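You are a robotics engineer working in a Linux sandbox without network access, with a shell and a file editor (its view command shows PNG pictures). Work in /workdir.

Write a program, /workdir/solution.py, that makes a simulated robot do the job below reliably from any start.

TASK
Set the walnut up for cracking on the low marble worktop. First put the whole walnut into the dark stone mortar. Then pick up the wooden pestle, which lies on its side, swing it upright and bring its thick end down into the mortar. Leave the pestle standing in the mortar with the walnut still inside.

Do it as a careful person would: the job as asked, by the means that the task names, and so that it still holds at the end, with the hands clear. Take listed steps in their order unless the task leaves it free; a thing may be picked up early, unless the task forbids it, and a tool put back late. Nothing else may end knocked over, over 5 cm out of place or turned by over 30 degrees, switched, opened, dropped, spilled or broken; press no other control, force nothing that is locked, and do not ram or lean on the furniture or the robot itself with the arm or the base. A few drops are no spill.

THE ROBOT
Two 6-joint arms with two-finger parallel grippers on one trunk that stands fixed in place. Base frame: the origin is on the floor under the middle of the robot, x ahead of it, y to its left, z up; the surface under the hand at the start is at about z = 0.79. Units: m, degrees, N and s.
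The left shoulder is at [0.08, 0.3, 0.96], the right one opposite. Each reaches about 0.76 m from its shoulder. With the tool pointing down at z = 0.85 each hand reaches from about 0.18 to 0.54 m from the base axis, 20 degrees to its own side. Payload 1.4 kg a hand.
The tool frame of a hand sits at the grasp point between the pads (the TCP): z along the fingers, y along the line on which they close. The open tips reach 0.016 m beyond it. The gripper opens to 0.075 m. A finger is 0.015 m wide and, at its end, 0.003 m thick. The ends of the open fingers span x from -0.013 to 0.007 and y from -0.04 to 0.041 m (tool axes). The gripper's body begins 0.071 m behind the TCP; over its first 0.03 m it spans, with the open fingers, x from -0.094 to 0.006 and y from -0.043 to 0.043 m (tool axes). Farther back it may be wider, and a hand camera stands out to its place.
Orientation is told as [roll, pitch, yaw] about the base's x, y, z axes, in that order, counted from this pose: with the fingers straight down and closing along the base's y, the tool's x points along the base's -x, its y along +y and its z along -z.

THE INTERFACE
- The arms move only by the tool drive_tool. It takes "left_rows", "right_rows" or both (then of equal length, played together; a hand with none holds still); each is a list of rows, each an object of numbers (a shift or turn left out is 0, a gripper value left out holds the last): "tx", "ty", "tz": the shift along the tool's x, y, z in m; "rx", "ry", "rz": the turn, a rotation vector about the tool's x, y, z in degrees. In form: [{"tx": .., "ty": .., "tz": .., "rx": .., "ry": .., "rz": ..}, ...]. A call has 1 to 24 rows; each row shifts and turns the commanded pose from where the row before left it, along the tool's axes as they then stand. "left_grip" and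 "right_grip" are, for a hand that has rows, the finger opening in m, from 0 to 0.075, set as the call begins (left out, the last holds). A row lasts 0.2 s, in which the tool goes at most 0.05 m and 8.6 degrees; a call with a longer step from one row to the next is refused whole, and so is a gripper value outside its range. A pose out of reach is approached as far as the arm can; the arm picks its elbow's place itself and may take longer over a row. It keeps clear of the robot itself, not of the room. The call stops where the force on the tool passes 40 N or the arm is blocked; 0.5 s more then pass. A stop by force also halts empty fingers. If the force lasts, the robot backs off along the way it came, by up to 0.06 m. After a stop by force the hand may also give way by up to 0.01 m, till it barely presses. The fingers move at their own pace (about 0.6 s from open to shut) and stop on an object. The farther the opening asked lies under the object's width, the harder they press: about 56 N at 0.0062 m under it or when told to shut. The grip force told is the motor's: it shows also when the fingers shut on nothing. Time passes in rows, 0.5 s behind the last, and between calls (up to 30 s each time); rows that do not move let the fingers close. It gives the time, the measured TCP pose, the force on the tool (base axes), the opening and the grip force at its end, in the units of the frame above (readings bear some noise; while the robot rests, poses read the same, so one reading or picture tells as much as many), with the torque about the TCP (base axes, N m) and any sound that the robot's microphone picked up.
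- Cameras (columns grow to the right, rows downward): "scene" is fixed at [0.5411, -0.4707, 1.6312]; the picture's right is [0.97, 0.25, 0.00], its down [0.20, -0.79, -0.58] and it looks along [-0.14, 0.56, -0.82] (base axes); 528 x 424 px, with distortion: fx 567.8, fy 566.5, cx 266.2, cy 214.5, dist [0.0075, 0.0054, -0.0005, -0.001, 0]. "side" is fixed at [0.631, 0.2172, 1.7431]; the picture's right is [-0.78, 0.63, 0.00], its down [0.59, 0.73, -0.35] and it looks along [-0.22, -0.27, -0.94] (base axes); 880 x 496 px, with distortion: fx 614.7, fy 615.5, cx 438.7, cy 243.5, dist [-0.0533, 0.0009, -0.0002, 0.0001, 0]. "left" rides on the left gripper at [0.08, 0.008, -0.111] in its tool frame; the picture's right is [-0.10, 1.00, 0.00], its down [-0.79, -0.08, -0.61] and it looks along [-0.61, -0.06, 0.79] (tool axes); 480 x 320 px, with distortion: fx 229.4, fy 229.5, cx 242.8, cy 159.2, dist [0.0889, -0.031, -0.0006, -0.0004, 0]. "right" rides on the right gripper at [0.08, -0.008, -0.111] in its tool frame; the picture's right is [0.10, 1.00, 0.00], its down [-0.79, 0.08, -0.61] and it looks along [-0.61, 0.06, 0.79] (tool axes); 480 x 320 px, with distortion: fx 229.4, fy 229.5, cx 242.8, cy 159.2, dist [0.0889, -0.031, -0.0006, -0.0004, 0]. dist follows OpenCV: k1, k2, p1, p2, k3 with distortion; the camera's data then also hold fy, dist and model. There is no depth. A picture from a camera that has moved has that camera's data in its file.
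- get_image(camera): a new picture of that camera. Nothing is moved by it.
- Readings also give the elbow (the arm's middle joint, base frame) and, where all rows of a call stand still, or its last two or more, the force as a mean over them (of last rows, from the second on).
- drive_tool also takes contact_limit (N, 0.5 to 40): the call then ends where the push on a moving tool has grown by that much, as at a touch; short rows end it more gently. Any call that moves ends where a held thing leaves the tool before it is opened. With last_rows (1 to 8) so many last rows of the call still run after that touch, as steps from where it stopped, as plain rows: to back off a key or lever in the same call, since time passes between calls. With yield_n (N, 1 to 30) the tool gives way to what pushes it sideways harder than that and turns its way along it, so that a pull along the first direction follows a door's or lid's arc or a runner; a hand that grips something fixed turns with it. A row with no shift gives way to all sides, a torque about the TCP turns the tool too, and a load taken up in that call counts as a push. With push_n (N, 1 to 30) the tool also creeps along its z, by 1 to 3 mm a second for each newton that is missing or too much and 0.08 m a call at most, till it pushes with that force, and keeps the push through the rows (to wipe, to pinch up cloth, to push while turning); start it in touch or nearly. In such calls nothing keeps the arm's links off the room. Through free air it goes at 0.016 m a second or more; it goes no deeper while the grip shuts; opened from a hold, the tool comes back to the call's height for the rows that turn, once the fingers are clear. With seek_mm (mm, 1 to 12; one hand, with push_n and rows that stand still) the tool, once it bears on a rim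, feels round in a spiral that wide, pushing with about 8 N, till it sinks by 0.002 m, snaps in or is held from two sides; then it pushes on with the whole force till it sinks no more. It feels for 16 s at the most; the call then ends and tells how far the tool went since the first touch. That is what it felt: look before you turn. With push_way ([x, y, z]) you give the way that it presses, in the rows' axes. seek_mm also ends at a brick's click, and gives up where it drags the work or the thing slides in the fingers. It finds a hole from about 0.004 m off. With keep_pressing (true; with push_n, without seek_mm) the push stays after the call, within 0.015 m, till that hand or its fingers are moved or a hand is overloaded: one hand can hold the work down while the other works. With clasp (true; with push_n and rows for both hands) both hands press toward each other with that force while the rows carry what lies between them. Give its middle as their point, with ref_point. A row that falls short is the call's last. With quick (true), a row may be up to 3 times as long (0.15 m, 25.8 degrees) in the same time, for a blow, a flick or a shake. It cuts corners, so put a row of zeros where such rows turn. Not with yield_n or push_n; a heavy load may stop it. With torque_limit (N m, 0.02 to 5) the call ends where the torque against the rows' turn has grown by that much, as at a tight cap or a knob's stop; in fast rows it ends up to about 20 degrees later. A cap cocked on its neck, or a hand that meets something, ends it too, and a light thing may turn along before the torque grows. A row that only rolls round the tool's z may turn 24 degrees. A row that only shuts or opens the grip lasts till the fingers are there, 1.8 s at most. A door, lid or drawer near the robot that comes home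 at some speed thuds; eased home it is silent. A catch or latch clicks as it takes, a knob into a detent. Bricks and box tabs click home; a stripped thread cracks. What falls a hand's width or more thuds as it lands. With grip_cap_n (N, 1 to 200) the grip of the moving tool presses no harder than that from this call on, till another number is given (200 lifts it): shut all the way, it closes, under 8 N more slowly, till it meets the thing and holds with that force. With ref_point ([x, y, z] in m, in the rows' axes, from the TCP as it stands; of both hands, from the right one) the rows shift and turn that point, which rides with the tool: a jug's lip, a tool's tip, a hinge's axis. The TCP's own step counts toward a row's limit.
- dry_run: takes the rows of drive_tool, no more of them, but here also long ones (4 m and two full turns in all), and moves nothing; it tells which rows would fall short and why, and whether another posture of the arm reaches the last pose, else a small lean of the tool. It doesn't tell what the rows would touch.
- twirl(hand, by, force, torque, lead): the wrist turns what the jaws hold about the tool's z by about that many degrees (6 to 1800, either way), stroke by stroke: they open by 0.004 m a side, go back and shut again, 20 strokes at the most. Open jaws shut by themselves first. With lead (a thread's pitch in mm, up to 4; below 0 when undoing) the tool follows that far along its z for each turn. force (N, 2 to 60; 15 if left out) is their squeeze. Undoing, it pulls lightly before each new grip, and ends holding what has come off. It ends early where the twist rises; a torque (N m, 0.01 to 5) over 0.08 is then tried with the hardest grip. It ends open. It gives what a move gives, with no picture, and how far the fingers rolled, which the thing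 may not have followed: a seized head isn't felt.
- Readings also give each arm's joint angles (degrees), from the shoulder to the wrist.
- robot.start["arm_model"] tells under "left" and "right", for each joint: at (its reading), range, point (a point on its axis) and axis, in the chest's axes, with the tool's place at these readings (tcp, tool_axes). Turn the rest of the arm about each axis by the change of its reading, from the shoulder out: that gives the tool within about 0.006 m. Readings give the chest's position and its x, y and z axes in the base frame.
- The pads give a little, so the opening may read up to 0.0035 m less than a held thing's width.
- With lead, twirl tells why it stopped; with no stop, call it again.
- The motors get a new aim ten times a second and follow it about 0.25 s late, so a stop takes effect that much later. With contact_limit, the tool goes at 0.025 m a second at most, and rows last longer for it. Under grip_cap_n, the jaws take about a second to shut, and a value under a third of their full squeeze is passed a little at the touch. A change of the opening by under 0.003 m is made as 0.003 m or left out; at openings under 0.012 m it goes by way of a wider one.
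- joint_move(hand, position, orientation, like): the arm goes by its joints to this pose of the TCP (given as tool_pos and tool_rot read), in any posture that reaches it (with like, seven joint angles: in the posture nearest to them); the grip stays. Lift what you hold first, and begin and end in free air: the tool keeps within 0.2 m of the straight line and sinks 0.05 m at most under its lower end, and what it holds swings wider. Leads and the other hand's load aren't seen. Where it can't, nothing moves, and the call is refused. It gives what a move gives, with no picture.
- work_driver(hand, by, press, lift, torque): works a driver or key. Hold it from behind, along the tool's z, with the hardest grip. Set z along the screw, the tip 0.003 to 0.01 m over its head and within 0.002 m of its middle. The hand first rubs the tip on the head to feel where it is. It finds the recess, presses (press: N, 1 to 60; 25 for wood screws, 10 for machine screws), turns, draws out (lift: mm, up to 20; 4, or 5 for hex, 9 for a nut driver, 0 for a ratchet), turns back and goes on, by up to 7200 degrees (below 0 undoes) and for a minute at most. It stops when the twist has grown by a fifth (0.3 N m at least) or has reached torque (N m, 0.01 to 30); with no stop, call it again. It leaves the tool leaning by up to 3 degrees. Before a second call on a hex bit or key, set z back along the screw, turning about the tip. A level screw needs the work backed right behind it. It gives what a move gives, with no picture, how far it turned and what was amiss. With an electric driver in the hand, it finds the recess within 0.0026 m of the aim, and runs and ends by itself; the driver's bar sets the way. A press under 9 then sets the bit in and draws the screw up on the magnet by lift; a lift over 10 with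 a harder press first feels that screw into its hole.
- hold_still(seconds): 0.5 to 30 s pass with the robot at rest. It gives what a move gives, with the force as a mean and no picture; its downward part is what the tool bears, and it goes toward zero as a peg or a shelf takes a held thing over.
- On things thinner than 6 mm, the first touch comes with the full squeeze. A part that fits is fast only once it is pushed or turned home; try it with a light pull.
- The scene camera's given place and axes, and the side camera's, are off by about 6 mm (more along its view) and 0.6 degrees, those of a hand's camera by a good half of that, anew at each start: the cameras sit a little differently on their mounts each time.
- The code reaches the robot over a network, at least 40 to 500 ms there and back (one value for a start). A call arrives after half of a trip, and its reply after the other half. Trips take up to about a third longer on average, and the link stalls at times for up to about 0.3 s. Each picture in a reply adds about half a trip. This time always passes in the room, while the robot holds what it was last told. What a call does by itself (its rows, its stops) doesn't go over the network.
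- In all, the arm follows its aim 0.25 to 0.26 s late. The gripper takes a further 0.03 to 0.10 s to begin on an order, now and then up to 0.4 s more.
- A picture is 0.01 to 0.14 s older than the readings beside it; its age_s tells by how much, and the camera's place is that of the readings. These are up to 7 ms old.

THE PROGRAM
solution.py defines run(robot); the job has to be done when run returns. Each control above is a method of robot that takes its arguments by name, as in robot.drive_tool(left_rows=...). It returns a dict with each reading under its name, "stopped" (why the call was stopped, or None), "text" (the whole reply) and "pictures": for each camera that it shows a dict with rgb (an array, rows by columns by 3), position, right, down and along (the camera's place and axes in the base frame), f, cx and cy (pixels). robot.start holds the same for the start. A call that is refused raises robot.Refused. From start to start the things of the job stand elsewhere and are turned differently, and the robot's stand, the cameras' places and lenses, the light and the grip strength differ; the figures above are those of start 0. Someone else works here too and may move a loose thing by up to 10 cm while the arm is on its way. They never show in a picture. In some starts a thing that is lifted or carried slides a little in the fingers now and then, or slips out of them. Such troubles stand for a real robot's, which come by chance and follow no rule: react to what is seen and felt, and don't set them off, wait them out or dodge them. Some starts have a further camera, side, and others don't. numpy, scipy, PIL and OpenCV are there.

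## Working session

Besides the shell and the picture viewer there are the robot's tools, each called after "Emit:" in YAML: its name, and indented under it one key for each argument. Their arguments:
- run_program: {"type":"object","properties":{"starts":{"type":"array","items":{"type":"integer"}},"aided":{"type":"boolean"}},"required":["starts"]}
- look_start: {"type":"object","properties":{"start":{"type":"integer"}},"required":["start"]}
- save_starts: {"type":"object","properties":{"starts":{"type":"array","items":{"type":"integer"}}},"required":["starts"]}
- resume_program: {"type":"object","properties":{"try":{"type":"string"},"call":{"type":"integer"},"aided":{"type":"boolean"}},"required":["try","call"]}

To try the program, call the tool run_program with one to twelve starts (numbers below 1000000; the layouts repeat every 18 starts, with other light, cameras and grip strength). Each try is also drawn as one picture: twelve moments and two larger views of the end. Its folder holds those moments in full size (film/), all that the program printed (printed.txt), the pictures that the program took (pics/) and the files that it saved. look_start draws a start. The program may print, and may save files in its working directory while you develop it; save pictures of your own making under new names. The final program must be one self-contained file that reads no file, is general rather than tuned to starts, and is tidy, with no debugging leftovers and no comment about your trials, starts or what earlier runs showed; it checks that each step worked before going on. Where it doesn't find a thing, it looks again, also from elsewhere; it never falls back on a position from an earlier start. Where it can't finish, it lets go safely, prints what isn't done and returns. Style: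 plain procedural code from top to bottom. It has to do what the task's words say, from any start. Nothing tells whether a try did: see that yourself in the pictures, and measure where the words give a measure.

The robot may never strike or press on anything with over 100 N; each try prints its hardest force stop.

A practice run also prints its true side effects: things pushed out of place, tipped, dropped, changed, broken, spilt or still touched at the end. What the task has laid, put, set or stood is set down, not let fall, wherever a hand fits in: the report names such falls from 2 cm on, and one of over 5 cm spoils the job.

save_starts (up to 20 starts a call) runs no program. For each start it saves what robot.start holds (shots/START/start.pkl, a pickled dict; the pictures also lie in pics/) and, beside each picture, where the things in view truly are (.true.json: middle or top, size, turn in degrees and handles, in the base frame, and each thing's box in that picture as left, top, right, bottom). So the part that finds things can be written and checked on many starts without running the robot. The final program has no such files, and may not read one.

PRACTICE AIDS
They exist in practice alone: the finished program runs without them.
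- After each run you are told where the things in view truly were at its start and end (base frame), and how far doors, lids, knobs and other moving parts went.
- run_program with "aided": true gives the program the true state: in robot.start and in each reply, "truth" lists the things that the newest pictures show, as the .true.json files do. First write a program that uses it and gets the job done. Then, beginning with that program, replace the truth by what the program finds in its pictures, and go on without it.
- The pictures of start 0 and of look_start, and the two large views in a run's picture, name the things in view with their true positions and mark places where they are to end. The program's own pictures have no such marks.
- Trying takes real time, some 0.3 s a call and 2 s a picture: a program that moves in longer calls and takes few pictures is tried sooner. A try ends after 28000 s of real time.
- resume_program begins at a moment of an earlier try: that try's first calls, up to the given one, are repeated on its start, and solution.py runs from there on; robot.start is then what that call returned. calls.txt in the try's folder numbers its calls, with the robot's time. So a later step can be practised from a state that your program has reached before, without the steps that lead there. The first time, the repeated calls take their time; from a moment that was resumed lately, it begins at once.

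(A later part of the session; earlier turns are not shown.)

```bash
# ---------------------------------------------------------------- finding the things

def fixed_views(job):
    return [look(job, camera) for camera in job.robot.start["pictures"] if camera not in HANDS]


def find_on_worktop(views, name, cover, least):
    """Find a resting thing in several views; it keeps where each camera saw it."""
    fits = {view.camera: find_in_view(view, name, cover=cover) for view in views}
    fits = {camera: fit for camera, fit in fits.items() if fit is not None and certainty(fit) > least}
    for camera, fit in fits.items(): SHOW(camera, fit)  #dev
    if not fits:
        return None
    best = max(fits.values(), key=certainty)
    fits = {camera: fit for camera, fit in fits.items() if np.linalg.norm(fit.middle - best.middle) < 0.04}
    x, y, _ = np.average([fit.middle for fit in fits.values()], 0, [certainty(fit) for fit in fits.values()])
    thing = resting(name, x, y, np.degrees(np.arctan2(best.axis[1], best.axis[0])))
    thing.sightings = fits
    return thing


def find_thing(job, views, name, least):
    """Find a thing on the worktop or in the mortar."""
    if name == "mortar":
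        return find_on_worktop(views, name, [], least)
    mortar = job.things["mortar"]
    if name == "pestle":
        lying = find_on_worktop(views, name, [mortar], least)
        return lying or find_pestle_in_mortar([view for view in views if view.camera in mortar.sightings], mortar)
    cover = [job.things["pestle"]] if "pestle" in job.things else []
    inside = [find_walnut_in_mortar(view, mortar.sightings[view.camera], cover) for view in views if view.camera in mortar.sightings]
    inside = [walnut for walnut in inside if walnut is not None]
    for walnut in inside: NOTE("inside", walnut.middle.round(3), round(walnut.quality, 2), round(walnut.seen, 2))  #dev
    if not inside:
        return find_on_worktop(views, name, [mortar] + cover, least)
    shift = np.average([walnut.middle for walnut in inside], 0, [walnut.seen for walnut in inside])
    walnut = thing_at(name, np.r_[mortar.middle[:2], FLOOR + REST_HEIGHT[name]] + shift, heading(0.0))
    walnut.in_mortar = True
    return walnut


def look_around(job, name):
    """Give views from other places, one place after another, while a thing is sought."""
    places = [(np.array([x, y, TOP]), 90) for x, y in ((.5, -.15), (.5, .15), (.68, -.15), (.68, .15), (.55, -.4), (.5, .33))]
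    if name != "mortar":
        places.insert(0, (np.r_[job.things["mortar"].middle[:2], FLOOR], 28))
    for point, steepness in places:
        hand = next(iter(job.loads), "left" if point[1] > 0 else "right")
        hand = other(hand) if job.loads else hand
        try:
            travel(job, hand, *plan_view(job, hand, point, 0.3, steepness))
        except Trouble as trouble:
            print("Cannot look from there: %s." % trouble)
            continue
        views = [look(job, hand)] + fixed_views(job)
        if name != "mortar":
            mortar = job.things["mortar"]
            mortar.sightings[hand] = find_in_view(views[0], "mortar", mortar.middle, 0.06) or mortar
        yield views
        park(job, hand)


def locate(job, views, name):
    """Find a thing in these views, or else from other places."""
    thing = find_thing(job, views, name, 0.3)
    if thing is None:
        for views in look_around(job, name):
            thing = find_thing(job, views, name, 0.25)
            if thing is not None:
                break
        else:
            raise Lost("the %s is not to be found" % name)
    job.things[name] = thing
    SHOW("located %s" % thing.in_mortar, thing)  #dev


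def inspect(job, hand, name, distance):
    """Look at a thing with the hand's camera from nearby."""
    thing = job.things[name]
    travel(job, hand, *plan_view(job, hand, thing.middle + (0.05 * UP if name == "mortar" else 0), distance))
    fit = find_in_view(look(job, hand), name, thing.middle, 0.14)
    SHOW("close", fit)  #dev
    if fit is None or np.linalg.norm(fit.middle - thing.middle) > 0.04:
        raise Trouble("the %s is no longer where it was seen" % name)
    fit.sightings = {**thing.sightings, hand: fit}
    job.things[name] = fit


def mortar_in_place(job, views):
    """Whether the views that show the mortar show it where they last did."""
    cover = [in_room(load, *tool_pose(job, hand)) for hand, load in job.loads.items()]
    sightings, verdicts = job.things["mortar"].sightings, []
    for view in views:
        if view.camera in sightings:
            fit = fit_resting(view, sightings[view.camera], 0.01, cover)
            SHOW("still? %s %.3f" % (view.camera, np.linalg.norm(fit.middle - sightings[view.camera].middle)), fit)  #dev
            if fit.seen > 0.4:
                verdicts.append(fit.quality > 0.5 and np.linalg.norm(fit.middle - sightings[view.camera].middle) < 0.012)
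    return any(verdicts) or not verdicts


# ---------------------------------------------------------------- taking and laying down

def turn_of(thing):
    """The turn about the vertical that a grasp has to follow."""
    return turn(UP, np.degrees(np.arctan2(thing.axis[1], thing.axis[0])) if thing.name == "pestle" else 0.0)


def follow(job, hand, name):
    """Correct a lying thing's place by the hand's camera on the way to it."""
    before = job.things[name]
    fit = fit_resting(look(job, hand), before, 0.012)
    SHOW("follow", fit)  #dev
    if fit.quality < 0.45 or fit.filled < 0.55 or np.linalg.norm(fit.middle - before.middle) > 0.025:
        raise Trouble("the %s is no longer where it was seen" % name)
    job.things[name] = fit


def see_load(job, hand):
    """Find by the hand's camera how its load lies between the fingers."""
    pos, axes = tool_pose(job, hand)
    load, view = job.loads[hand], look(job, hand)
    view.pivot = None
    if load.name == "walnut":
        fit = fit_outline(view, in_room(load, pos, axes), axes @ np.diag([0.006, 0.001, 0.006]), np.diag([20, 20, 20]), 0.01)
        fit.axis = axes @ load.axis
    else:
        guesses = [thing_at(load.name, PAD + swing @ (load.middle - PAD), swing @ load.axis)
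                   for swing in (turn([0, 1, 0], degrees) for degrees in (0, -15, -30))]
        fits = [fit_outline(view, in_room(guess, pos, axes), axes @ np.diag([0.004, 0.001, 0.003]), axes @ np.diag([0.01, 5, 1]), 0.008)
                for guess in guesses]
        fit = max(fits, key=lambda fit: fit.quality + 0.1 * (fit is fits[0]))
        NOTE([(round(f.quality, 2), round(angle_between(f.axis, axes @ load.axis))) for f in fits])  #dev
    SHOW("held", fit)  #dev
    if fit.quality > 0.55:
        job.loads[hand] = in_tool(fit, pos, axes)
    NOTE("load", load.middle.round(4), load.axis.round(3), "->", job.loads[hand].middle.round(4), job.loads[hand].axis.round(3))  #dev


def take(job, hand, name, grasp):
    """Bring the open fingers round a thing, looking on the way, then grip it and lift it."""
    score, place, axes = grasp
    if score == -np.inf:
        raise Trouble("the %s hand cannot get at the %s" % (hand, name))
    lying = not job.things[name].in_mortar
    own_axes = turn_of(job.things[name]).T @ axes
    set_fingers(job, hand, OPENING[name] if lying else OPEN)
    for stage, back in enumerate((0.05, 0.022, 0.0, 0.0)):
        axes = turn_of(job.things[name]) @ own_axes
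        pos = grasp_position(along_axis(job.things[name], place), axes) + back * approach_way(axes)
        if stage == 0:
            travel(job, hand, pos, axes)
            if not mortar_in_place(job, fixed_views(job)):
                raise Trouble("the mortar has been moved")
        elif np.linalg.norm(tool_pose(job, hand)[0] - pos) > 0.006:
            move(job, hand, pos, axes, 0.008)
        else:
            continue
        if lying:
            follow(job, hand, name)
    NOTE("target", grasp_position(along_axis(job.things[name], place), axes).round(4), tool_pose(job, hand)[0])  #dev

    set_fingers(job, hand, 0, GRIP)
    if not 0.016 < finger_gap(job, hand) < 0.04:
        raise Trouble("the %s hand missed the %s" % (hand, name))
    pos, axes = tool_pose(job, hand)
    load = in_tool(job.things.pop(name), pos, axes)
    axis = load.axis if name == "pestle" else np.cross(axes[2], [0, -1, 0])
    job.loads[hand] = thing_at(name, load.middle * [1, 0, 1], axis * [1, 0, 1])
    move(job, hand, *raised(job, hand, pos, axes, 0.05))
    see_load(job, hand)


def let_go(job, hand):
    """Open the fingers, first by a little so that the load comes to rest, and back away from it."""
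    load = job.loads.pop(hand)
    job.things[load.name] = in_room(load, *tool_pose(job, hand))
    set_fingers(job, hand, finger_gap(job, hand) + 0.008)
    set_fingers(job, hand, OPENING[load.name])
    pos, axes = tool_pose(job, hand)
    move(job, hand, pos + 0.065 * approach_way(axes), axes)


def lay_down(job, hand, taker):
    """Lay the hand's load on a free part of the worktop."""
    pos, axes = plan_rest(job, hand, job.loads[hand], taker)
    NOTE("rest", DBG, pos.round(4))  #dev
    travel(job, hand, pos + 0.03 * UP, axes)
    press_down(job, hand, 18)
    PEEK(job, "laid")  #dev
    if abs(tool_pose(job, hand)[0][2] - pos[2]) > 0.018:
        raise Trouble("the %s did not come down on the worktop" % job.loads[hand].name)
    let_go(job, hand)


# ---------------------------------------------------------------- the job

def put_walnut_in(job):
    """Take the walnut, lower it into the mortar as far as the hand fits, and let it go."""
    hand = min(HANDS, key=lambda h: plan_walnut_release(job, h, PAD)[2] - 0.02 * plan_walnut_grasp(job, h)[0])
    inspect(job, hand, "walnut", 0.26)
    take(job, hand, "walnut", plan_walnut_grasp(job, hand))
    for _ in range(3):
        locate(job, fixed_views(job), "mortar")
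        inspect(job, hand, "mortar", 0.22)
        see_load(job, hand)
        pos, axes, height = plan_walnut_release(job, hand, job.loads[hand].middle)
        NOTE("release", height, DBG, pos.round(4))  #dev
        if height == np.inf:
            raise Trouble("the %s hand cannot reach into the mortar" % hand)
        clear = RIM + 0.035 - height
        travel(job, hand, *raised(job, hand, pos, axes, clear))
        if mortar_in_place(job, [look(job, hand)] + fixed_views(job)):
            break
    else:
        raise Trouble("the mortar does not stay in place")
    for share in (0.6, 0.25, 0.0):
        move(job, hand, *raised(job, hand, pos, axes, share * clear), 0.007)
    PEEK(job, "at release")  #dev
    del job.loads[hand]
    set_fingers(job, hand, finger_gap(job, hand) + 0.01)
    move(job, hand, *raised(job, hand, *tool_pose(job, hand), clear + 0.015))


def sight_pestle(job, hand, views):
    """Correct the held pestle's pose by how the fixed cameras show it over the mortar."""
    mortar, (pos, axes) = job.things["mortar"], tool_pose(job, hand)
    expected, fits = in_room(job.loads[hand], pos, axes), []
    for view in views:
        if view.camera in mortar.sightings:
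            offset = mortar.sightings[view.camera].middle - np.r_[mortar.middle[:2], TOP + REST_HEIGHT["mortar"]]
            view.free = np.maximum(view.free, cv2.dilate((view.brown > 0.8).astype(np.float32), np.ones((9, 9), np.uint8)))
            guess = thing_at("pestle", expected.middle + offset - SAG * UP, expected.axis)
            fit = fit_outline(view, guess, np.diag([0.012, 0.012, 0.004]), np.diag([4, 4, 0.01]), 0.025)
            SHOW("sighted " + view.camera, fit)  #dev
            fit.middle -= offset
            fits += [fit] if fit.quality > 0.55 and fit.seen > 0.35 else []
    if fits:
        weights = [(fit.quality * fit.seen) ** 2 for fit in fits]
        seen = thing_at("pestle", np.average([fit.middle for fit in fits], 0, weights), np.average([fit.axis for fit in fits], 0, weights))
        RELATE(job, expected, seen)  #dev
        job.loads[hand] = in_tool(seen, pos, axes)


def foot_of(job, hand):
    return along_axis(in_room(job.loads[hand], *tool_pose(job, hand)), 0.0)


def lower_pestle(job, hand, azimuth, side):
    """Lower the thick end along the mortar's wall and edge the walnut aside; gives its height over the floor."""
    for stage in (ENTERED, AT_WALL):
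        move(job, hand, *stand_pose(job, job.loads[hand], azimuth, side, stage), 0.008)
    press_down(job, hand, 20)
    PEEK(job, "first touch %s" % (foot_of(job, hand) - np.r_[job.things["mortar"].middle[:2], FLOOR]).round(3))  #dev
    for _ in range(3):
        if foot_of(job, hand)[2] < FLOOR + 0.006:
            break
        press_down(job, hand, 12, -0.005 * heading(side))
        PEEK(job, "slid %s" % (foot_of(job, hand) - np.r_[job.things["mortar"].middle[:2], FLOOR]).round(3))  #dev
    return foot_of(job, hand)[2] - FLOOR


def stand_pestle(job, hand):
    """Swing the held pestle upright, bring it down in the mortar beside the walnut, and lean it on the rim."""
    avoid = 60 * (job.things["walnut"].middle - job.things["mortar"].middle) * [1, 1, 0]
    for _ in range(5):
        score, azimuth, side = plan_stand(job, hand, job.loads[hand], avoid)
        NOTE("stand", round(score, 2), DBG, avoid.round(2))  #dev
        if score == -np.inf:
            raise Trouble("the pestle cannot be stood in the mortar as it is held")
        travel(job, hand, *stand_pose(job, job.loads[hand], azimuth, side, OVER))
        views = fixed_views(job)
        if not mortar_in_place(job, views):
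            locate(job, views, "mortar")
            continue
        sight_pestle(job, hand, views)
        settle(job, hand, *stand_pose(job, job.loads[hand], azimuth, side, OVER), within=0.012)
        if lower_pestle(job, hand, azimuth, side) < 0.013:
            break
        pos, axes = tool_pose(job, hand)
        move(job, hand, pos + 0.1 * UP, axes)
        avoid = 1.5 * heading(side)
    else:
        raise Trouble("the pestle does not reach the mortar's floor")

    pos, axes = tool_pose(job, hand)
    foot = foot_of(job, hand)
    lean = Rotation.align_vectors([leaning(LEANED[2] - 2, heading(side))], [axes @ job.loads[hand].axis])[0].as_matrix()
    move(job, hand, foot + lean @ (pos - foot) + 0.008 * UP, lean @ axes, 0.005)
    PEEK(job, "leaned")  #dev
    let_go(job, hand)
    PEEK(job, "let go")  #dev


def put_pestle_in(job):
    """Take the pestle and stand it in the mortar; where it lies awkwardly for that, lay it nearer first."""
    def ease(hand):
        return pestle_grasps(job, hand, (0.1, 0.14, 0.16))[:1] or [(-3.0,)]

    stander = max(HANDS, key=lambda h: plan_stand(job, h, pestle_in_hand(WAIST, 0))[0] + ease(h)[0][0])
    hand = stander if ease(stander)[0][0] > -3 else other(stander)
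    if job.things["pestle"].in_mortar:
        grasp = plan_pestle_grasp(job, hand)
    else:
        for wanted in (5.5, 4.5, -np.inf):
            inspect(job, hand, "pestle", 0.27)
            grasp = plan_pestle_grasp(job, hand)
            NOTE("grasp", grasp[:2], grasp[2] is not None and angle_between(grasp[2][:, 2], -UP))  #dev
            if hand == stander and grasp[0] >= wanted:
                break
            take(job, hand, "pestle", (pestle_grasps(job, hand, (0.09, 0.1, 0.115)) + [grasp])[0])
            lay_down(job, hand, stander)
            if hand != stander:
                return
    take(job, hand, "pestle", grasp)
    stand_pestle(job, hand)
    job.pestle_set = True


def clear_hands(job):
    """Set down whatever is still held, open the fingers and take both hands out of the way."""
    for hand in HANDS:
        if hand in job.loads:
            lay_down(job, hand, hand)
        if finger_gap(job, hand) < 0.035:
            set_fingers(job, hand, 0.05)
        park(job, hand)


def next_step(job):
    """See how things stand and give the step that comes next; None when the job is done."""
    views = fixed_views(job)
    TELL("survey")  #dev
    locate(job, views, "mortar")
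    locate(job, views, "pestle")
    pestle, walnut = job.things["pestle"], job.things.get("walnut")
    if pestle.in_mortar and walnut is not None and walnut.in_mortar:
        walnut = find_thing(job, views, "walnut", 0.5) or walnut      # the pestle may hide it
        job.things["walnut"] = walnut
    else:
        locate(job, views, "walnut")
    if not job.things["walnut"].in_mortar:
        return put_walnut_in
    if pestle.in_mortar and job.pestle_set and angle_between(pestle.axis, UP) < 33:
        return None
    job.pestle_set = False
    return put_pestle_in


def run(robot):
    job = SimpleNamespace(robot=robot, reading=robot.start, things={}, loads={}, pestle_set=False,
                          bare=np.zeros(GRID_X.shape, bool), camera_shift={hand: np.zeros(3) for hand in HANDS},
                          arms={hand: arm_geometry(robot.start, hand) for hand in HANDS})
    job.homes = {hand: tool_pose(job, hand) for hand in HANDS}
    for hand in HANDS:
        job.camera_shift[hand] = calibrate_camera(job, make_view(job, hand, robot.start["pictures"][hand]))[0]

    for _ in range(12):
        try:
            clear_hands(job)
            step = next_step(job)
            if step is None:
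                print("The walnut is in the mortar and the pestle stands in it.")
                return
            step(job)
        except Lost as trouble:
            print("Giving up: %s." % trouble)
            break
        except (Trouble, robot.Refused) as trouble:
            print("Trying again: %s." % trouble)
            NOTE("TROUBLE", trouble)  #dev
    print("Not done.")
SAG = 0.008
class Lost(Trouble): pass
E
cat >> dev/dbg.py <<'E'
def PEEK(job,label):
    if TRUTH: look(job,'scene'); TELL(label)
    else: NOTE(label)
def RELATE(job,expected,seen):
    m=np.r_[job.things['mortar'].middle[:2],TOP+0.058]
    if TRUTH:
        t=np.array(TRUTH['pestle']['centre'])-TRUTH['stone mortar']['centre']
        NOTE('  relative error: kin',((expected.middle-m-t)*1e3).round(),'seen',((seen.middle-m-t)*1e3).round(),'tilt kin %.1f seen %.1f true %s'%(angle_between(expected.axis,UP),angle_between(seen.axis,UP),TRUTH['pestle']['tilt']))
    else: NOTE('  seen-kin',((seen.middle-expected.middle)*1e3).round(),'tilt kin %.1f seen %.1f'%(angle_between(expected.axis,UP),angle_between(seen.axis,UP)))
_run=run
def run(robot):
    try: _run(robot)
    finally: SAVE()
E
sed -i "s/if hasattr(fit,'seen') else ''/if hasattr(fit,'strain') else 'q %.2f'%fit.quality/" dev/dbg.py
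sed -i "s/return SimpleNamespace(reading=s,arms/return SimpleNamespace(loads={},bare=np.zeros(GRID_X.shape,bool),reading=s,arms/" dev/tfind.py
sh dev/build.sh; python3 -m pyflakes solution.py 2>/dev/null | head
```

```text
(no output)
```

Emit:
run_program:
  starts: [0,1,2]
  aided: true

```text
start 0: the program ran to its end; ended at 125 s after 92 calls; force stops 0; side effects: none; picture: runs/009_start0/film.png
truly, at the start (base frame, m): walnut middle [0.633, -0.116, 0.806], turned 31.0 degrees; stone mortar middle [0.469, 0.004, 0.848], turned -8.0 degrees; pestle middle [0.55, 0.15, 0.807], turned 0.0 degrees; curtain ring middle [0.332, 0.176, 0.7], slid to 0.0 (shut 0.0, open 0.159); pecorino piece middle [0.62, -0.39, 0.825], turned -96.0 degrees; curtain ring middle [0.332, -0.14, 0.7], slid to 0.0 (shut 0.0, open 0.399); pecorino piece middle [0.62, -0.45, 0.825], turned -82.0 degrees; wooden board middle [0.65, -0.42, 0.8], turned -90.0 degrees; dry bread crust middle [0.675, -0.39, 0.825], turned -98.0 degrees; curtain ring middle [0.332, 0.055, 0.7], slid to 0.0 (shut 0.0, open 0.239); dry bread crust middle [0.675, -0.45, 0.825], turned -95.0 degrees
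truly, at the end (base frame, m): walnut middle [0.451, 0.001, 0.836], turned 41.0 degrees; stone mortar middle [0.469, 0.004, 0.848], turned -8.0 degrees; pestle middle [0.509, 0.013, 0.915], turned 100.0 degrees; pecorino piece middle [0.62, -0.39, 0.825], turned -96.0 degrees; pecorino piece middle [0.62, -0.45, 0.825], turned -82.0 degrees; wooden board middle [0.65, -0.42, 0.8], turned -90.0 degrees; dry bread crust middle [0.675, -0.39, 0.825], turned -98.0 degrees; dry bread crust middle [0.675, -0.45, 0.825], turned -95.0 degrees
truly, parts that move: curtain ring slides from 0 (shut) to 159 (open) mm: 0 at the start, 0 to 0 on the way, 0 at the end; curtain ring slides from 0 (shut) to 399 (open) mm: 0 at the start, 0 to 0 on the way, 0 at the end; curtain ring slides from 0 (shut) to 239 (open) mm: 0 at the start, 0 to 0 on the way, 0 at the end
The walnut is in the mortar and the pestle stands in it.

start 1: the program ran to its end; ended at 195 s after 139 calls; force stops 0; side effects: none; picture: runs/009_start1/film.png
truly, at the start (base frame, m): walnut middle [0.649, -0.169, 0.806], turned 45.0 degrees; stone mortar middle [0.67, -0.04, 0.848], turned -70.0 degrees; pestle middle [0.6, 0.15, 0.807], turned 0.0 degrees; curtain ring middle [0.382, 0.318, 0.7], slid to 0.0 (shut 0.0, open 0.08); curtain ring middle [0.382, -0.252, 0.7], slid to 0.0 (shut 0.0, open 0.478); curtain ring middle [0.382, -0.366, 0.7], slid to 0.0 (shut 0.0, open 0.558); curtain ring middle [0.382, 0.176, 0.7], slid to 0.0 (shut 0.0, open 0.159); curtain ring middle [0.382, -0.455, 0.7], slid to 0.0 (shut 0.0, open 0.638); curtain ring middle [0.382, -0.14, 0.7], slid to 0.0 (shut 0.0, open 0.399); pecorino piece middle [0.67, -0.39, 0.825], turned -96.0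 degrees; curtain ring middle [0.382, 0.055, 0.7], slid to 0.0 (shut 0.0, open 0.239); curtain ring middle [0.382, -0.544, 0.7], slid to 0.0 (shut 0.0, open 0.718); curtain ring middle [0.382, -0.051, 0.7], slid to 0.0 (shut 0.0, open 0.319); pecorino piece middle [0.67, -0.45, 0.825], turned -82.0 degrees; wooden board middle [0.7, -0.42, 0.8], turned -90.0 degrees; dry bread crust middle [0.725, -0.39, 0.825], turned -98.0 degrees
truly, at the end (base frame, m): walnut middle [0.682, -0.025, 0.837], turned 2.0 degrees; stone mortar middle [0.67, -0.04, 0.848], turned -70.0 degrees; pestle middle [0.636, -0.065, 0.915], turned 162.0 degrees; curtain ring middle [0.382, -0.252, 0.7], slid to 0.0 (shut 0.0, open 0.478); curtain ring middle [0.382, -0.366, 0.7], slid to 0.0 (shut 0.0, open 0.558); curtain ring middle [0.382, 0.176, 0.7], slid to 0.0 (shut 0.0, open 0.159); curtain ring middle [0.382, -0.455, 0.7], slid to 0.0 (shut 0.0, open 0.638); curtain ring middle [0.382, -0.14, 0.7], slid to 0.0 (shut 0.0, open 0.399); pecorino piece middle [0.67, -0.39, 0.825], turned -96.0 degrees; curtain ring middle [0.382, -0.051, 0.7], slid to 0.0 (shut 0.0, open 0.319); pecorino piece middle [0.67, -0.45, 0.825], turned -82.0 degrees; curtain ring middle [0.382, -0.544, 0.7], slid to 0.0 (shut 0.0, open 0.718); wooden board middle [0.7, -0.42, 0.8], turned -90.0 degrees; curtain ring middle [0.382, 0.318, 0.7], slid to 0.0 (shut 0.0, open 0.08); dry bread crust middle [0.725, -0.39, 0.825], turned -98.0 degrees; dry bread crust middle [0.725, -0.45, 0.825], turned -95.0 degrees
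truly, parts that move: curtain ring slides from 0 (shut) to 80 (open) mm: 0 at the start, 0 to 0 on the way, 0 at the end; curtain ring slides from 0 (shut) to 478 (open) mm: 0 at the start, 0 to 0 on the way, 0 at the end; curtain ring slides from 0 (shut) to 558 (open) mm: 0 at the start, 0 to 0 on the way, 0 at the end; curtain ring slides from 0 (shut) to 159 (open) mm: 0 at the start, 0 to 0 on the way, 0 at the end; curtain ring slides from 0 (shut) to 638 (open) mm: 0 at the start, 0 to 0 on the way, 0 at the end; curtain ring slides from 0 (shut) to 399 (open) mm: 0 at the start, 0 to 0 on the way, 0 at the end; curtain ring slides from 0 (shut) to 239 (open) mm: 0 at the start, 0 to 0 on the way, 0 at the end; curtain ring slides from 0 (shut) to 718 (open) mm: 0 at the start, 0 to 0 on the way, 0 at the end
Trying again: the pestle is no longer where it was seen.
Trying again: the pestle is no longer where it was seen.
Trying again: the pestle is no longer where it was seen.
Trying again: the pestle is no longer where it was seen.
Trying again: the pestle is no longer where it was seen.
Trying again: the pestle is no longer where it was seen.
Trying again: the pestle is no longer where it was seen.
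Trying again: the pestle is no longer where it was seen.
Trying again: the pestle is no longer where it was seen.
Trying again: the pestle is no longer where it was seen.
Not done.

start 2: the program ran to its end; ended at 120 s after 90 calls; force stops 0; side effects: none; picture: runs/009_start2/film.png
truly, at the start (base frame, m): walnut middle [0.612, -0.102, 0.806], turned 3.0 degrees; stone mortar middle [0.441, -0.042, 0.848], turned 165.0 degrees; pestle middle [0.55, 0.15, 0.807], turned 0.0 degrees; curtain ring middle [0.332, 0.318, 0.7], slid to 0.0 (shut 0.0, open 0.08); curtain ring middle [0.332, -0.252, 0.7], slid to 0.0 (shut 0.0, open 0.478); curtain ring middle [0.332, -0.366, 0.7], slid to 0.0 (shut 0.0, open 0.558); curtain ring middle [0.332, 0.176, 0.7], slid to 0.0 (shut 0.0, open 0.159); pecorino piece middle [0.62, -0.39, 0.825], turned -96.0 degrees; curtain ring middle [0.332, -0.455, 0.7], slid to 0.0 (shut 0.0, open 0.638); curtain ring middle [0.332, -0.14, 0.7], slid to 0.0 (shut 0.0, open 0.399); pecorino piece middle [0.62, -0.45, 0.825], turned -82.0 degrees; wooden board middle [0.65, -0.42, 0.8], turned -90.0 degrees; dry bread crust middle [0.675, -0.39, 0.825], turned -98.0 degrees; curtain ring middle [0.332, 0.055, 0.7], slid to 0.0 (shut 0.0, open 0.239); dry bread crust middle [0.675, -0.45, 0.825], turned -95.0 degrees; curtain ring middle [0.332, -0.051, 0.7], slid to 0.0 (shut 0.0, open 0.319)
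truly, at the end (base frame, m): walnut middle [0.43, -0.058, 0.836], turned 23.0 degrees; stone mortar middle [0.442, -0.042, 0.848], turned 166.0 degrees; pestle middle [0.474, -0.016, 0.915], turned 154.0 degrees; curtain ring middle [0.332, -0.252, 0.7], slid to 0.0 (shut 0.0, open 0.478); pecorino piece middle [0.62, -0.39, 0.825], turned -96.0 degrees; curtain ring middle [0.332, -0.366, 0.7], slid to 0.0 (shut 0.0, open 0.558); curtain ring middle [0.332, 0.318, 0.7], slid to 0.0 (shut 0.0, open 0.08); pecorino piece middle [0.62, -0.45, 0.825], turned -82.0 degrees; curtain ring middle [0.332, 0.176, 0.7], slid to 0.0 (shut 0.0, open 0.159); curtain ring middle [0.332, -0.455, 0.7], slid to 0.0 (shut 0.0, open 0.638); curtain ring middle [0.332, -0.14, 0.7], slid to 0.0 (shut 0.0, open 0.399); wooden board middle [0.65, -0.42, 0.8], turned -90.0 degrees; dry bread crust middle [0.675, -0.39, 0.825], turned -98.0 degrees; dry bread crust middle [0.675, -0.45, 0.825], turned -95.0 degrees; curtain ring middle [0.332, 0.055, 0.7], slid to 0.0 (shut 0.0, open 0.239)
truly, parts that move: curtain ring slides from 0 (shut) to 80 (open) mm: 0 at the start, 0 to 0 on the way, 0 at the end; curtain ring slides from 0 (shut) to 478 (open) mm: 0 at the start, 0 to 0 on the way, 0 at the end; curtain ring slides from 0 (shut) to 558 (open) mm: 0 at the start, 0 to 0 on the way, 0 at the end; curtain ring slides from 0 (shut) to 159 (open) mm: 0 at the start, 0 to 0 on the way, 0 at the end; curtain ring slides from 0 (shut) to 638 (open) mm: 0 at the start, 0 to 0 on the way, 0 at the end; curtain ring slides from 0 (shut) to 399 (open) mm: 0 at the start, 0 to 0 on the way, 0 at the end; curtain ring slides from 0 (shut) to 239 (open) mm: 0 at the start, 0 to 0 on the way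, 0 at the end; curtain ring slides from 0 (shut) to 319 (open) mm: 0 at the start, 0 to 0 on the way, 0 at the end
The walnut is in the mortar and the pestle stands in it.
```

```bash
cd /workdir && cat > dev/tr.sh <<'E'
# tr.sh run [pattern-from] : trace without drive lines
grep -v "^    c\|^  travel" runs/$1/trace.txt | sed 's/ y[-0-9.]* t/ t/g; s/ z\[[^]]*\]//g' | cut -c1-${2:-190}
E
sh dev/tr.sh 009_start0 | sed -n '7,200p'; echo; sh dev/tr.sh 009_start1 | grep -A32 -m1 "^stand "
```

```text
located False #1 pestle [0.553  0.145  0.8065] [ 1.    0.   -0.03] q 0.00 vs truth [ 3. -5. -1.]
scene #1 walnut [ 0.6305 -0.1196  0.8058] [0.49 0.87 0.  ] q 0.76 seen 1.00 fill 0.83 apart 0.93 strain 0.5 vs truth [-3. -4. -0.]
side #1 walnut [ 0.636  -0.1227  0.806 ] [0.95 0.32 0.  ] q 0.92 seen 1.00 fill 0.92 apart 1.00 strain 0.3 vs truth [ 3. -7. -0.]
located False #1 walnut [ 0.6339 -0.1215  0.8055] [0.95 0.32 0.  ] q 0.00 vs truth [ 1. -6. -1.]
close #2 walnut [ 0.636  -0.1061  0.8114] [0.98 0.19 0.04] q 0.90 seen 1.00 fill 0.89 apart 1.00 strain 1.0 vs truth [ 3. 10.  5.]
still? scene 0.003 #4 mortar [0.4692 0.0026 0.8499] [-0.  0.  1.] q 0.74 seen 0.32 fill 0.98 apart 0.69 strain 0.1 vs truth [ 0. -1.  2.]
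still? side 0.002 #4 mortar [ 0.4734 -0.0019  0.8535] [-0. -0.  1.] q 1.00 seen 1.00 fill 0.93 apart 1.00 strain 0.5 vs truth [ 4. -6.  5.]
follow #5 walnut [ 0.6327 -0.1118  0.8126] [0.94 0.35 0.04] q 0.91 seen 1.00 fill 0.90 apart 1.00 strain 0.4 vs truth [-0.  4.  7.]
follow #6 walnut [ 0.6318 -0.1137  0.8119] [0.83 0.55 0.04] q 0.94 seen 1.00 fill 0.90 apart 1.00 strain 0.3 vs truth [-1.  2.  6.]
follow #7 walnut [ 0.6339 -0.1145  0.8099] [0.67 0.75 0.03] q 0.93 seen 1.00 fill 0.89 apart 1.00 strain 0.6 vs truth [1. 2. 4.]
follow #8 walnut [ 0.6362 -0.1152  0.8092] [0.46 0.89 0.03] q 0.94 seen 1.00 fill 0.91 apart 1.00 strain 0.3 vs truth [3. 1. 3.]
target [ 0.6321 -0.1166  0.8136] [ 0.6311 -0.1138  0.8149]
held #9 walnut [ 0.6417 -0.1098  0.839 ] [0.95 0.32 0.05] q 0.89 seen 0.49 fill 0.93 apart 1.00 strain 0.2 vs truth [5. 2. 5.]
load [-0.0001 -0.      0.0073] [-0.816  0.     0.578] -> [-0.0005 -0.0001  0.0079] [-0.816  0.     0.578]
side #11 mortar [ 0.473  -0.0024  0.8514] [-0. -0.  1.] q 1.00 seen 1.00 fill 0.94 apart 1.00 strain 1.7 vs truth [ 4. -6.  3.]
located False #11 mortar [ 0.473  -0.0024  0.848 ] [0. 0. 1.] q 0.00 vs truth [ 4. -6.  0.]
close #12 mortar [0.4677 0.0152 0.8537] [ 0.   -0.05  1.  ] q 0.68 seen 0.76 fill 0.85 apart 0.79 strain 1.4 vs truth [-1. 11.  6.]
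held #13 walnut [ 0.4478 -0.0223  0.9747] [ 0.78  0.57 -0.27] q 0.80 seen 0.48 fill 0.92 apart 0.50 strain 0.2 vs truth [2. 6. 2.]
load [-0.0005 -0.0001  0.0079] [-0.816  0.     0.578] -> [-0.0009 -0.0003  0.0078] [-0.816  0.     0.578]
release 0.8605 [20.0, 0.0, 0.006] [0.4648 0.0132 0.8675]
still? right 0.003 #16 mortar [0.4699 0.013  0.8527] [ 0.02 -0.07  1.  ] q 0.85 seen 0.43 fill 0.88 apart 0.97 strain 0.5 vs truth [1. 9. 5.]
still? side 0.001 #16 mortar [ 0.4732 -0.0018  0.8513] [-0. -0.  1.] q 0.92 seen 0.28 fill 1.00 apart 1.00 strain 0.0 vs truth [ 4. -6.  3.]
TRUE at release #17 mortar [0.469, 0.004, 0.848] t0 | walnut [0.466, 0.009, 0.86] t15 | pestle [0.55, 0.15, 0.807] t92 |
TRUE survey #19 mortar [0.469, 0.004, 0.848] t0 | walnut [0.463, 0.006, 0.836] t0 | pestle [0.55, 0.15, 0.807] t92 |
scene #19 mortar [4.677e-01 5.000e-04 8.494e-01] [-0.  0.  1.] q 0.80 seen 1.00 fill 0.87 apart 0.91 strain 0.4 vs truth [-1. -3.  1.]
side #19 mortar [ 0.4731 -0.0024  0.8511] [-0. -0.  1.] q 1.00 seen 1.00 fill 0.88 apart 1.00 strain 0.8 vs truth [ 4. -6.  3.]
located False #19 mortar [ 0.4709 -0.0012  0.848 ] [0. 0. 1.] q 0.00 vs truth [ 2. -5.  0.]
scene #19 pestle [0.5502 0.1471 0.8062] [ 1.    0.03 -0.03] q 0.90 seen 0.86 fill 0.82 apart 1.00 strain 1.4 vs truth [ 0. -3. -1.]
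side #19 pestle [0.5552 0.1433 0.8059] [ 1.    0.   -0.03] q 0.97 seen 1.00 fill 0.89 apart 0.87 strain 1.3 vs truth [ 5. -7. -1.]
located False #19 pestle [0.5529 0.145  0.8065] [ 1.    0.   -0.03] q 0.00 vs truth [ 3. -5. -1.]
inside [-0.006  0.006  0.   ] 0.87 0.95
inside [-0.006 -0.     0.   ] 0.84 0.94
located True #19 walnut [0.4649 0.0018 0.836 ] [1. 0. 0.] q 0.00 vs truth [ 2. -4.  0.]
close #20 pestle [0.547  0.1505 0.8042] [ 1.    0.02 -0.03] q 0.97 seen 0.86 fill 0.89 apart 0.99 strain 1.7 vs truth [-3.  0. -3.]
grasp (-inf, None) False
still? scene 0.000 #22 mortar [4.678e-01 3.000e-04 8.494e-01] [-0.  0.  1.] q 0.93 seen 1.00 fill 0.88 apart 0.91 strain 0.0 vs truth [-1. -4.  1.]
still? side 0.002 #22 mortar [ 0.4734 -0.0021  0.8529] [-0. -0.  1.] q 0.83 seen 1.00 fill 0.90 apart 0.98 strain 0.5 vs truth [ 4. -6.  5.]
follow #23 pestle [0.5532 0.1523 0.8037] [ 1.    0.02 -0.04] q 0.88 seen 0.81 fill 0.93 apart 0.99 strain 0.4 vs truth [ 3.  2. -3.]
follow #24 pestle [0.553  0.1528 0.8039] [ 1.    0.02 -0.04] q 0.82 seen 0.78 fill 0.91 apart 0.99 strain 0.1 vs truth [ 3.  3. -3.]
follow #25 pestle [0.5507 0.1522 0.805 ] [ 1.    0.02 -0.05] q 0.81 seen 0.67 fill 0.92 apart 0.92 strain 0.4 vs truth [ 1.  2. -2.]
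target [0.5412 0.152  0.8111] [0.545 0.152 0.809]
[((0.87), 1), ((0.76), 6), ((0.06), 30)]
held #26 pestle [0.5577 0.1513 0.8321] [ 1.    0.02 -0.01] q 0.87 seen 0.45 fill 0.93 apart 0.99 strain 0.7 vs truth [-0.  2. -1.]
load [-0.0051 -0.      0.0024] [-0.975 -0.     0.221] -> [-0.0047  0.0006  0.0024] [-0.973 -0.005  0.229]
rest [[0.5, 0.26, 0.81], 45.0, (3.06), np.float32(0.99)] [0.4753 0.2344 0.8078]
TRUE laid #27 mortar [0.469, 0.004, 0.848] t0 | walnut [0.463, 0.006, 0.836] t0 | pestle [0.479, 0.238, 0.807] t92 |
close #28 pestle [0.4722 0.242  0.8056] [ 0.71  0.7  -0.03] q 1.00 seen 0.94 fill 0.88 apart 1.00 strain 0.2 vs truth [-4. -0. -1.]
grasp ((6.533333333333333), (0.128)) 4.999999999999992
still? scene 0.001 #30 mortar [ 4.680e-01 -1.000e-04  8.504e-01] [-0.  0.  1.] q 0.92 seen 1.00 fill 0.88 apart 1.00 strain 0.2 vs truth [-1. -4.  2.]
still? side 0.002 #30 mortar [ 0.4735 -0.002   0.8532] [-0. -0.  1.] q 0.86 seen 1.00 fill 0.88 apart 1.00 strain 0.5 vs truth [ 4. -6.  5.]
follow #31 pestle [0.4776 0.2443 0.8063] [ 0.71  0.7  -0.05] q 0.97 seen 0.58 fill 0.84 apart 1.00 strain 0.4 vs truth [ 2.  2. -1.]
follow #32 pestle [0.4786 0.2449 0.8064] [ 0.71  0.7  -0.06] q 0.92 seen 0.51 fill 0.83 apart 1.00 strain 0.2 vs truth [ 3.  3. -1.]
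follow #33 pestle [0.4803 0.2463 0.8064] [ 0.71  0.7  -0.06] q 0.86 seen 0.46 fill 0.82 apart 1.00 strain 0.1 vs truth [ 4.  4. -1.]
target [0.5017 0.2673 0.8105] [0.4972 0.2667 0.8107]
[(np.float32(0.88), 1), (np.float32(0.49), 15), ((0.42), 30)]
held #34 pestle [0.4902 0.248  0.837 ] [ 0.71  0.7  -0.03] q 0.88 seen 0.26 fill 0.82 apart 1.00 strain 0.5 vs truth [5. 3. 1.]
load [ 0.0254 -0.      0.0046] [-0.999 -0.    -0.034] -> [ 0.0247 -0.0002  0.0037] [-1.     0.001 -0.012]
stand 3.61 [-15.0, 60.0, 20.0, 0.024] [-0.36  0.18 -0.  ]
still? scene 0.001 #36 mortar [ 0.468  -0.      0.8503] [-0.  0.  1.] q 0.91 seen 0.87 fill 0.87 apart 1.00 strain 0.2 vs truth [-1. -4.  2.]
still? side 0.001 #36 mortar [ 0.4735 -0.0028  0.8514] [-0. -0.  1.] q 0.69 seen 0.61 fill 0.91 apart 0.95 strain 0.1 vs truth [ 4. -7.  3.]
sighted scene #36 pestle [0.4791 0.0086 1.0327] [-0.05  0.06  1.  ] q 0.85 seen 0.92 fill 0.83 apart 0.61 strain 1.3 vs truth [-1. -2. -0.]
sighted side #36 pestle [0.4849 0.0118 1.0341] [-0.06 -0.06  1.  ] q 0.52 seen 0.77 fill 0.72 apart 0.42 strain 0.9 vs truth [5. 1. 1.]
  relative error: kin [2. 6. 6.] seen [ 0.  1. -2.] tilt kin 0.3 seen 4.5 true 3
TRUE first touch [0.031 0.004 0.012] #37 mortar [0.469, 0.004, 0.848] t0 | walnut [0.463, 0.006, 0.836] t0 | pestle [0.494, 0.01, 0.933] t5 |
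TRUE slid [ 0.025 -0.001 -0.003] #38 mortar [0.469, 0.004, 0.848] t0 | walnut [0.452, 0.002, 0.836] t0 | pestle [0.488, 0.007, 0.918] t5 |
TRUE leaned #39 mortar [0.469, 0.004, 0.848] t0 | walnut [0.452, 0.002, 0.836] t0 | pestle [0.509, 0.014, 0.917] t17 |
TRUE let go #40 mortar [0.469, 0.004, 0.848] t0 | walnut [0.451, 0.001, 0.836] t1 | pestle [0.509, 0.013, 0.915] t18 |
TRUE survey #42 mortar [0.469, 0.004, 0.848] t0 | walnut [0.451, 0.001, 0.836] t1 | pestle [0.509, 0.013, 0.915] t18 |
scene #42 mortar [4.678e-01 6.000e-04 8.496e-01] [-0.  0.  1.] q 0.90 seen 1.00 fill 0.75 apart 0.95 strain 0.5 vs truth [-1. -3.  2.]
side #42 mortar [ 0.4729 -0.0025  0.8508] [-0. -0.  1.] q 0.86 seen 1.00 fill 0.75 apart 0.97 strain 0.8 vs truth [ 4. -6.  3.]
located False #42 mortar [ 0.4703 -0.0009  0.848 ] [0. 0. 1.] q 0.00 vs truth [ 1. -5.  0.]
standing? #42 pestle [0.5139 0.0111 0.9151] [0.24 0.   0.97] q 0.94 vs truth [ 5. -2.  0.]
located True #42 pestle [0.5139 0.0111 0.9151] [0.24 0.   0.97] q 0.94 vs truth [ 5. -2.  0.]
inside [-0.018 -0.     0.   ] 0.73 0.78
inside [-0.018 -0.003  0.   ] 0.79 0.88

stand 4.16 [-15.0, -120.0, 25.0, 0.023] [ 0.9   0.18 -0.  ]
still? scene 0.001 #36 mortar [ 0.6761 -0.0307  0.8473] [-0. -0.  1.] q 0.95 seen 0.88 fill 0.99 apart 1.00 strain 0.2 vs truth [ 6.  9. -1.]
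still? side 0.001 #36 mortar [ 0.6659 -0.0341  0.85  ] [ 0. -0.  1.] q 1.00 seen 0.50 fill 0.97 apart 1.00 strain 0.2 vs truth [-4.  6.  2.]
sighted scene #36 pestle [ 0.6562 -0.0295  1.0213] [-0.   -0.03  1.  ] q 0.88 seen 0.96 fill 0.84 apart 0.60 strain 0.9 vs truth [ 6.  6. -4.]
sighted side #36 pestle [ 0.6482 -0.0404  1.0228] [0.01 0.08 1.  ] q 0.55 seen 0.53 fill 0.54 apart 0.50 strain 1.3 vs truth [-2. -4. -2.]
  relative error: kin [  4. -12.   5.] seen [ 0. -4. -2.] tilt kin 0.5 seen 1.1 true 2
TRUE first touch [-0.013 -0.02   0.002] #37 mortar [0.67, -0.04, 0.848] t0 | walnut [0.686, -0.035, 0.836] t1 | pestle [0.652, -0.052, 0.923] t2 |
TRUE leaned #38 mortar [0.67, -0.04, 0.848] t0 | walnut [0.687, -0.034, 0.838] t6 | pestle [0.639, -0.065, 0.92] t15 |
TRUE let go #39 mortar [0.67, -0.04, 0.848] t0 | walnut [0.682, -0.025, 0.837] t18 | pestle [0.636, -0.065, 0.915] t19 |
TRUE survey #41 mortar [0.67, -0.04, 0.848] t0 | walnut [0.682, -0.025, 0.837] t18 | pestle [0.636, -0.065, 0.915] t19 |
scene #41 mortar [ 0.6766 -0.0315  0.8484] [-0. -0.  1.] q 0.93 seen 1.00 fill 0.87 apart 0.96 strain 1.5 vs truth [7. 8. 0.]
side #41 mortar [ 0.6665 -0.0343  0.8496] [ 0. -0.  1.] q 0.78 seen 1.00 fill 0.74 apart 0.93 strain 0.6 vs truth [-3.  6.  2.]
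located False #41 mortar [ 0.6729 -0.0325  0.848 ] [0. 0. 1.] q 0.00 vs truth [3. 7. 0.]
scene #41 pestle [0.5451 0.0698 0.8065] [ 0.79 -0.61 -0.03] q 0.90 seen 0.45 fill 0.83 apart 1.00 strain 0.3 vs truth [ -91.  135. -108.]
located False #41 pestle [0.5451 0.0698 0.8065] [ 0.79 -0.61 -0.03] q 0.00 vs truth [ -91.  135. -109.]
inside [0.009 0.018 0.   ] 0.51 0.17
inside [0.012 0.012 0.   ] 0.61 0.7
located True #41 walnut [ 0.6843 -0.0194  0.836 ] [1. 0. 0.] q 0.00 vs truth [ 2.  6. -1.]
close none #42
TROUBLE the pestle is no longer where it was seen
TRUE survey #44 mortar [0.67, -0.04, 0.848] t0 | walnut [0.682, -0.025, 0.837] t18 | pestle [0.636, -0.065, 0.915] t19 |
scene #44 mortar [ 0.6766 -0.0315  0.8483] [-0. -0.  1.] q 0.93 seen 1.00 fill 0.87 apart 0.96 strain 1.5 vs truth [7. 8. 0.]
side #44 mortar [ 0.6665 -0.0342  0.8496] [ 0. -0.  1.] q 0.79 seen 1.00 fill 0.73 apart 0.93 strain 0.5 vs truth [-3.  6.  2.]
located False #44 mortar [ 0.6729 -0.0325  0.848 ] [0. 0. 1.] q 0.00 vs truth [3. 7. 0.]
scene #44 pestle [0.5453 0.0694 0.8065] [ 0.79 -0.62 -0.03] q 0.90 seen 0.45 fill 0.83 apart 1.00 strain 0.3 vs truth [ -91.  134. -108.]
located False #44 pestle [0.5453 0.0694 0.8065] [ 0.79 -0.62 -0.03] q 0.00 vs truth [ -91.  134. -109.]
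inside [0.009 0.015 0.   ] 0.58 0.17
inside [0.015 0.009 0.   ] 0.55 0.69
located True #44 walnut [ 0.6867 -0.0223  0.836 ] [1. 0. 0.] q 0.00 vs truth [ 5.  3. -1.]
close none #45
TROUBLE the pestle is no longer where it was seen
TRUE survey #47 mortar [0.67, -0.04, 0.848] t0 | walnut [0.682, -0.025, 0.837] t18 | pestle [0.636, -0.065, 0.915] t19 |
scene #47 mortar [ 0.6766 -0.0316  0.8485] [-0. -0.  1.] q 0.92 seen 1.00 fill 0.87 apart 0.96 strain 1.5 vs truth [7. 8. 0.]
```

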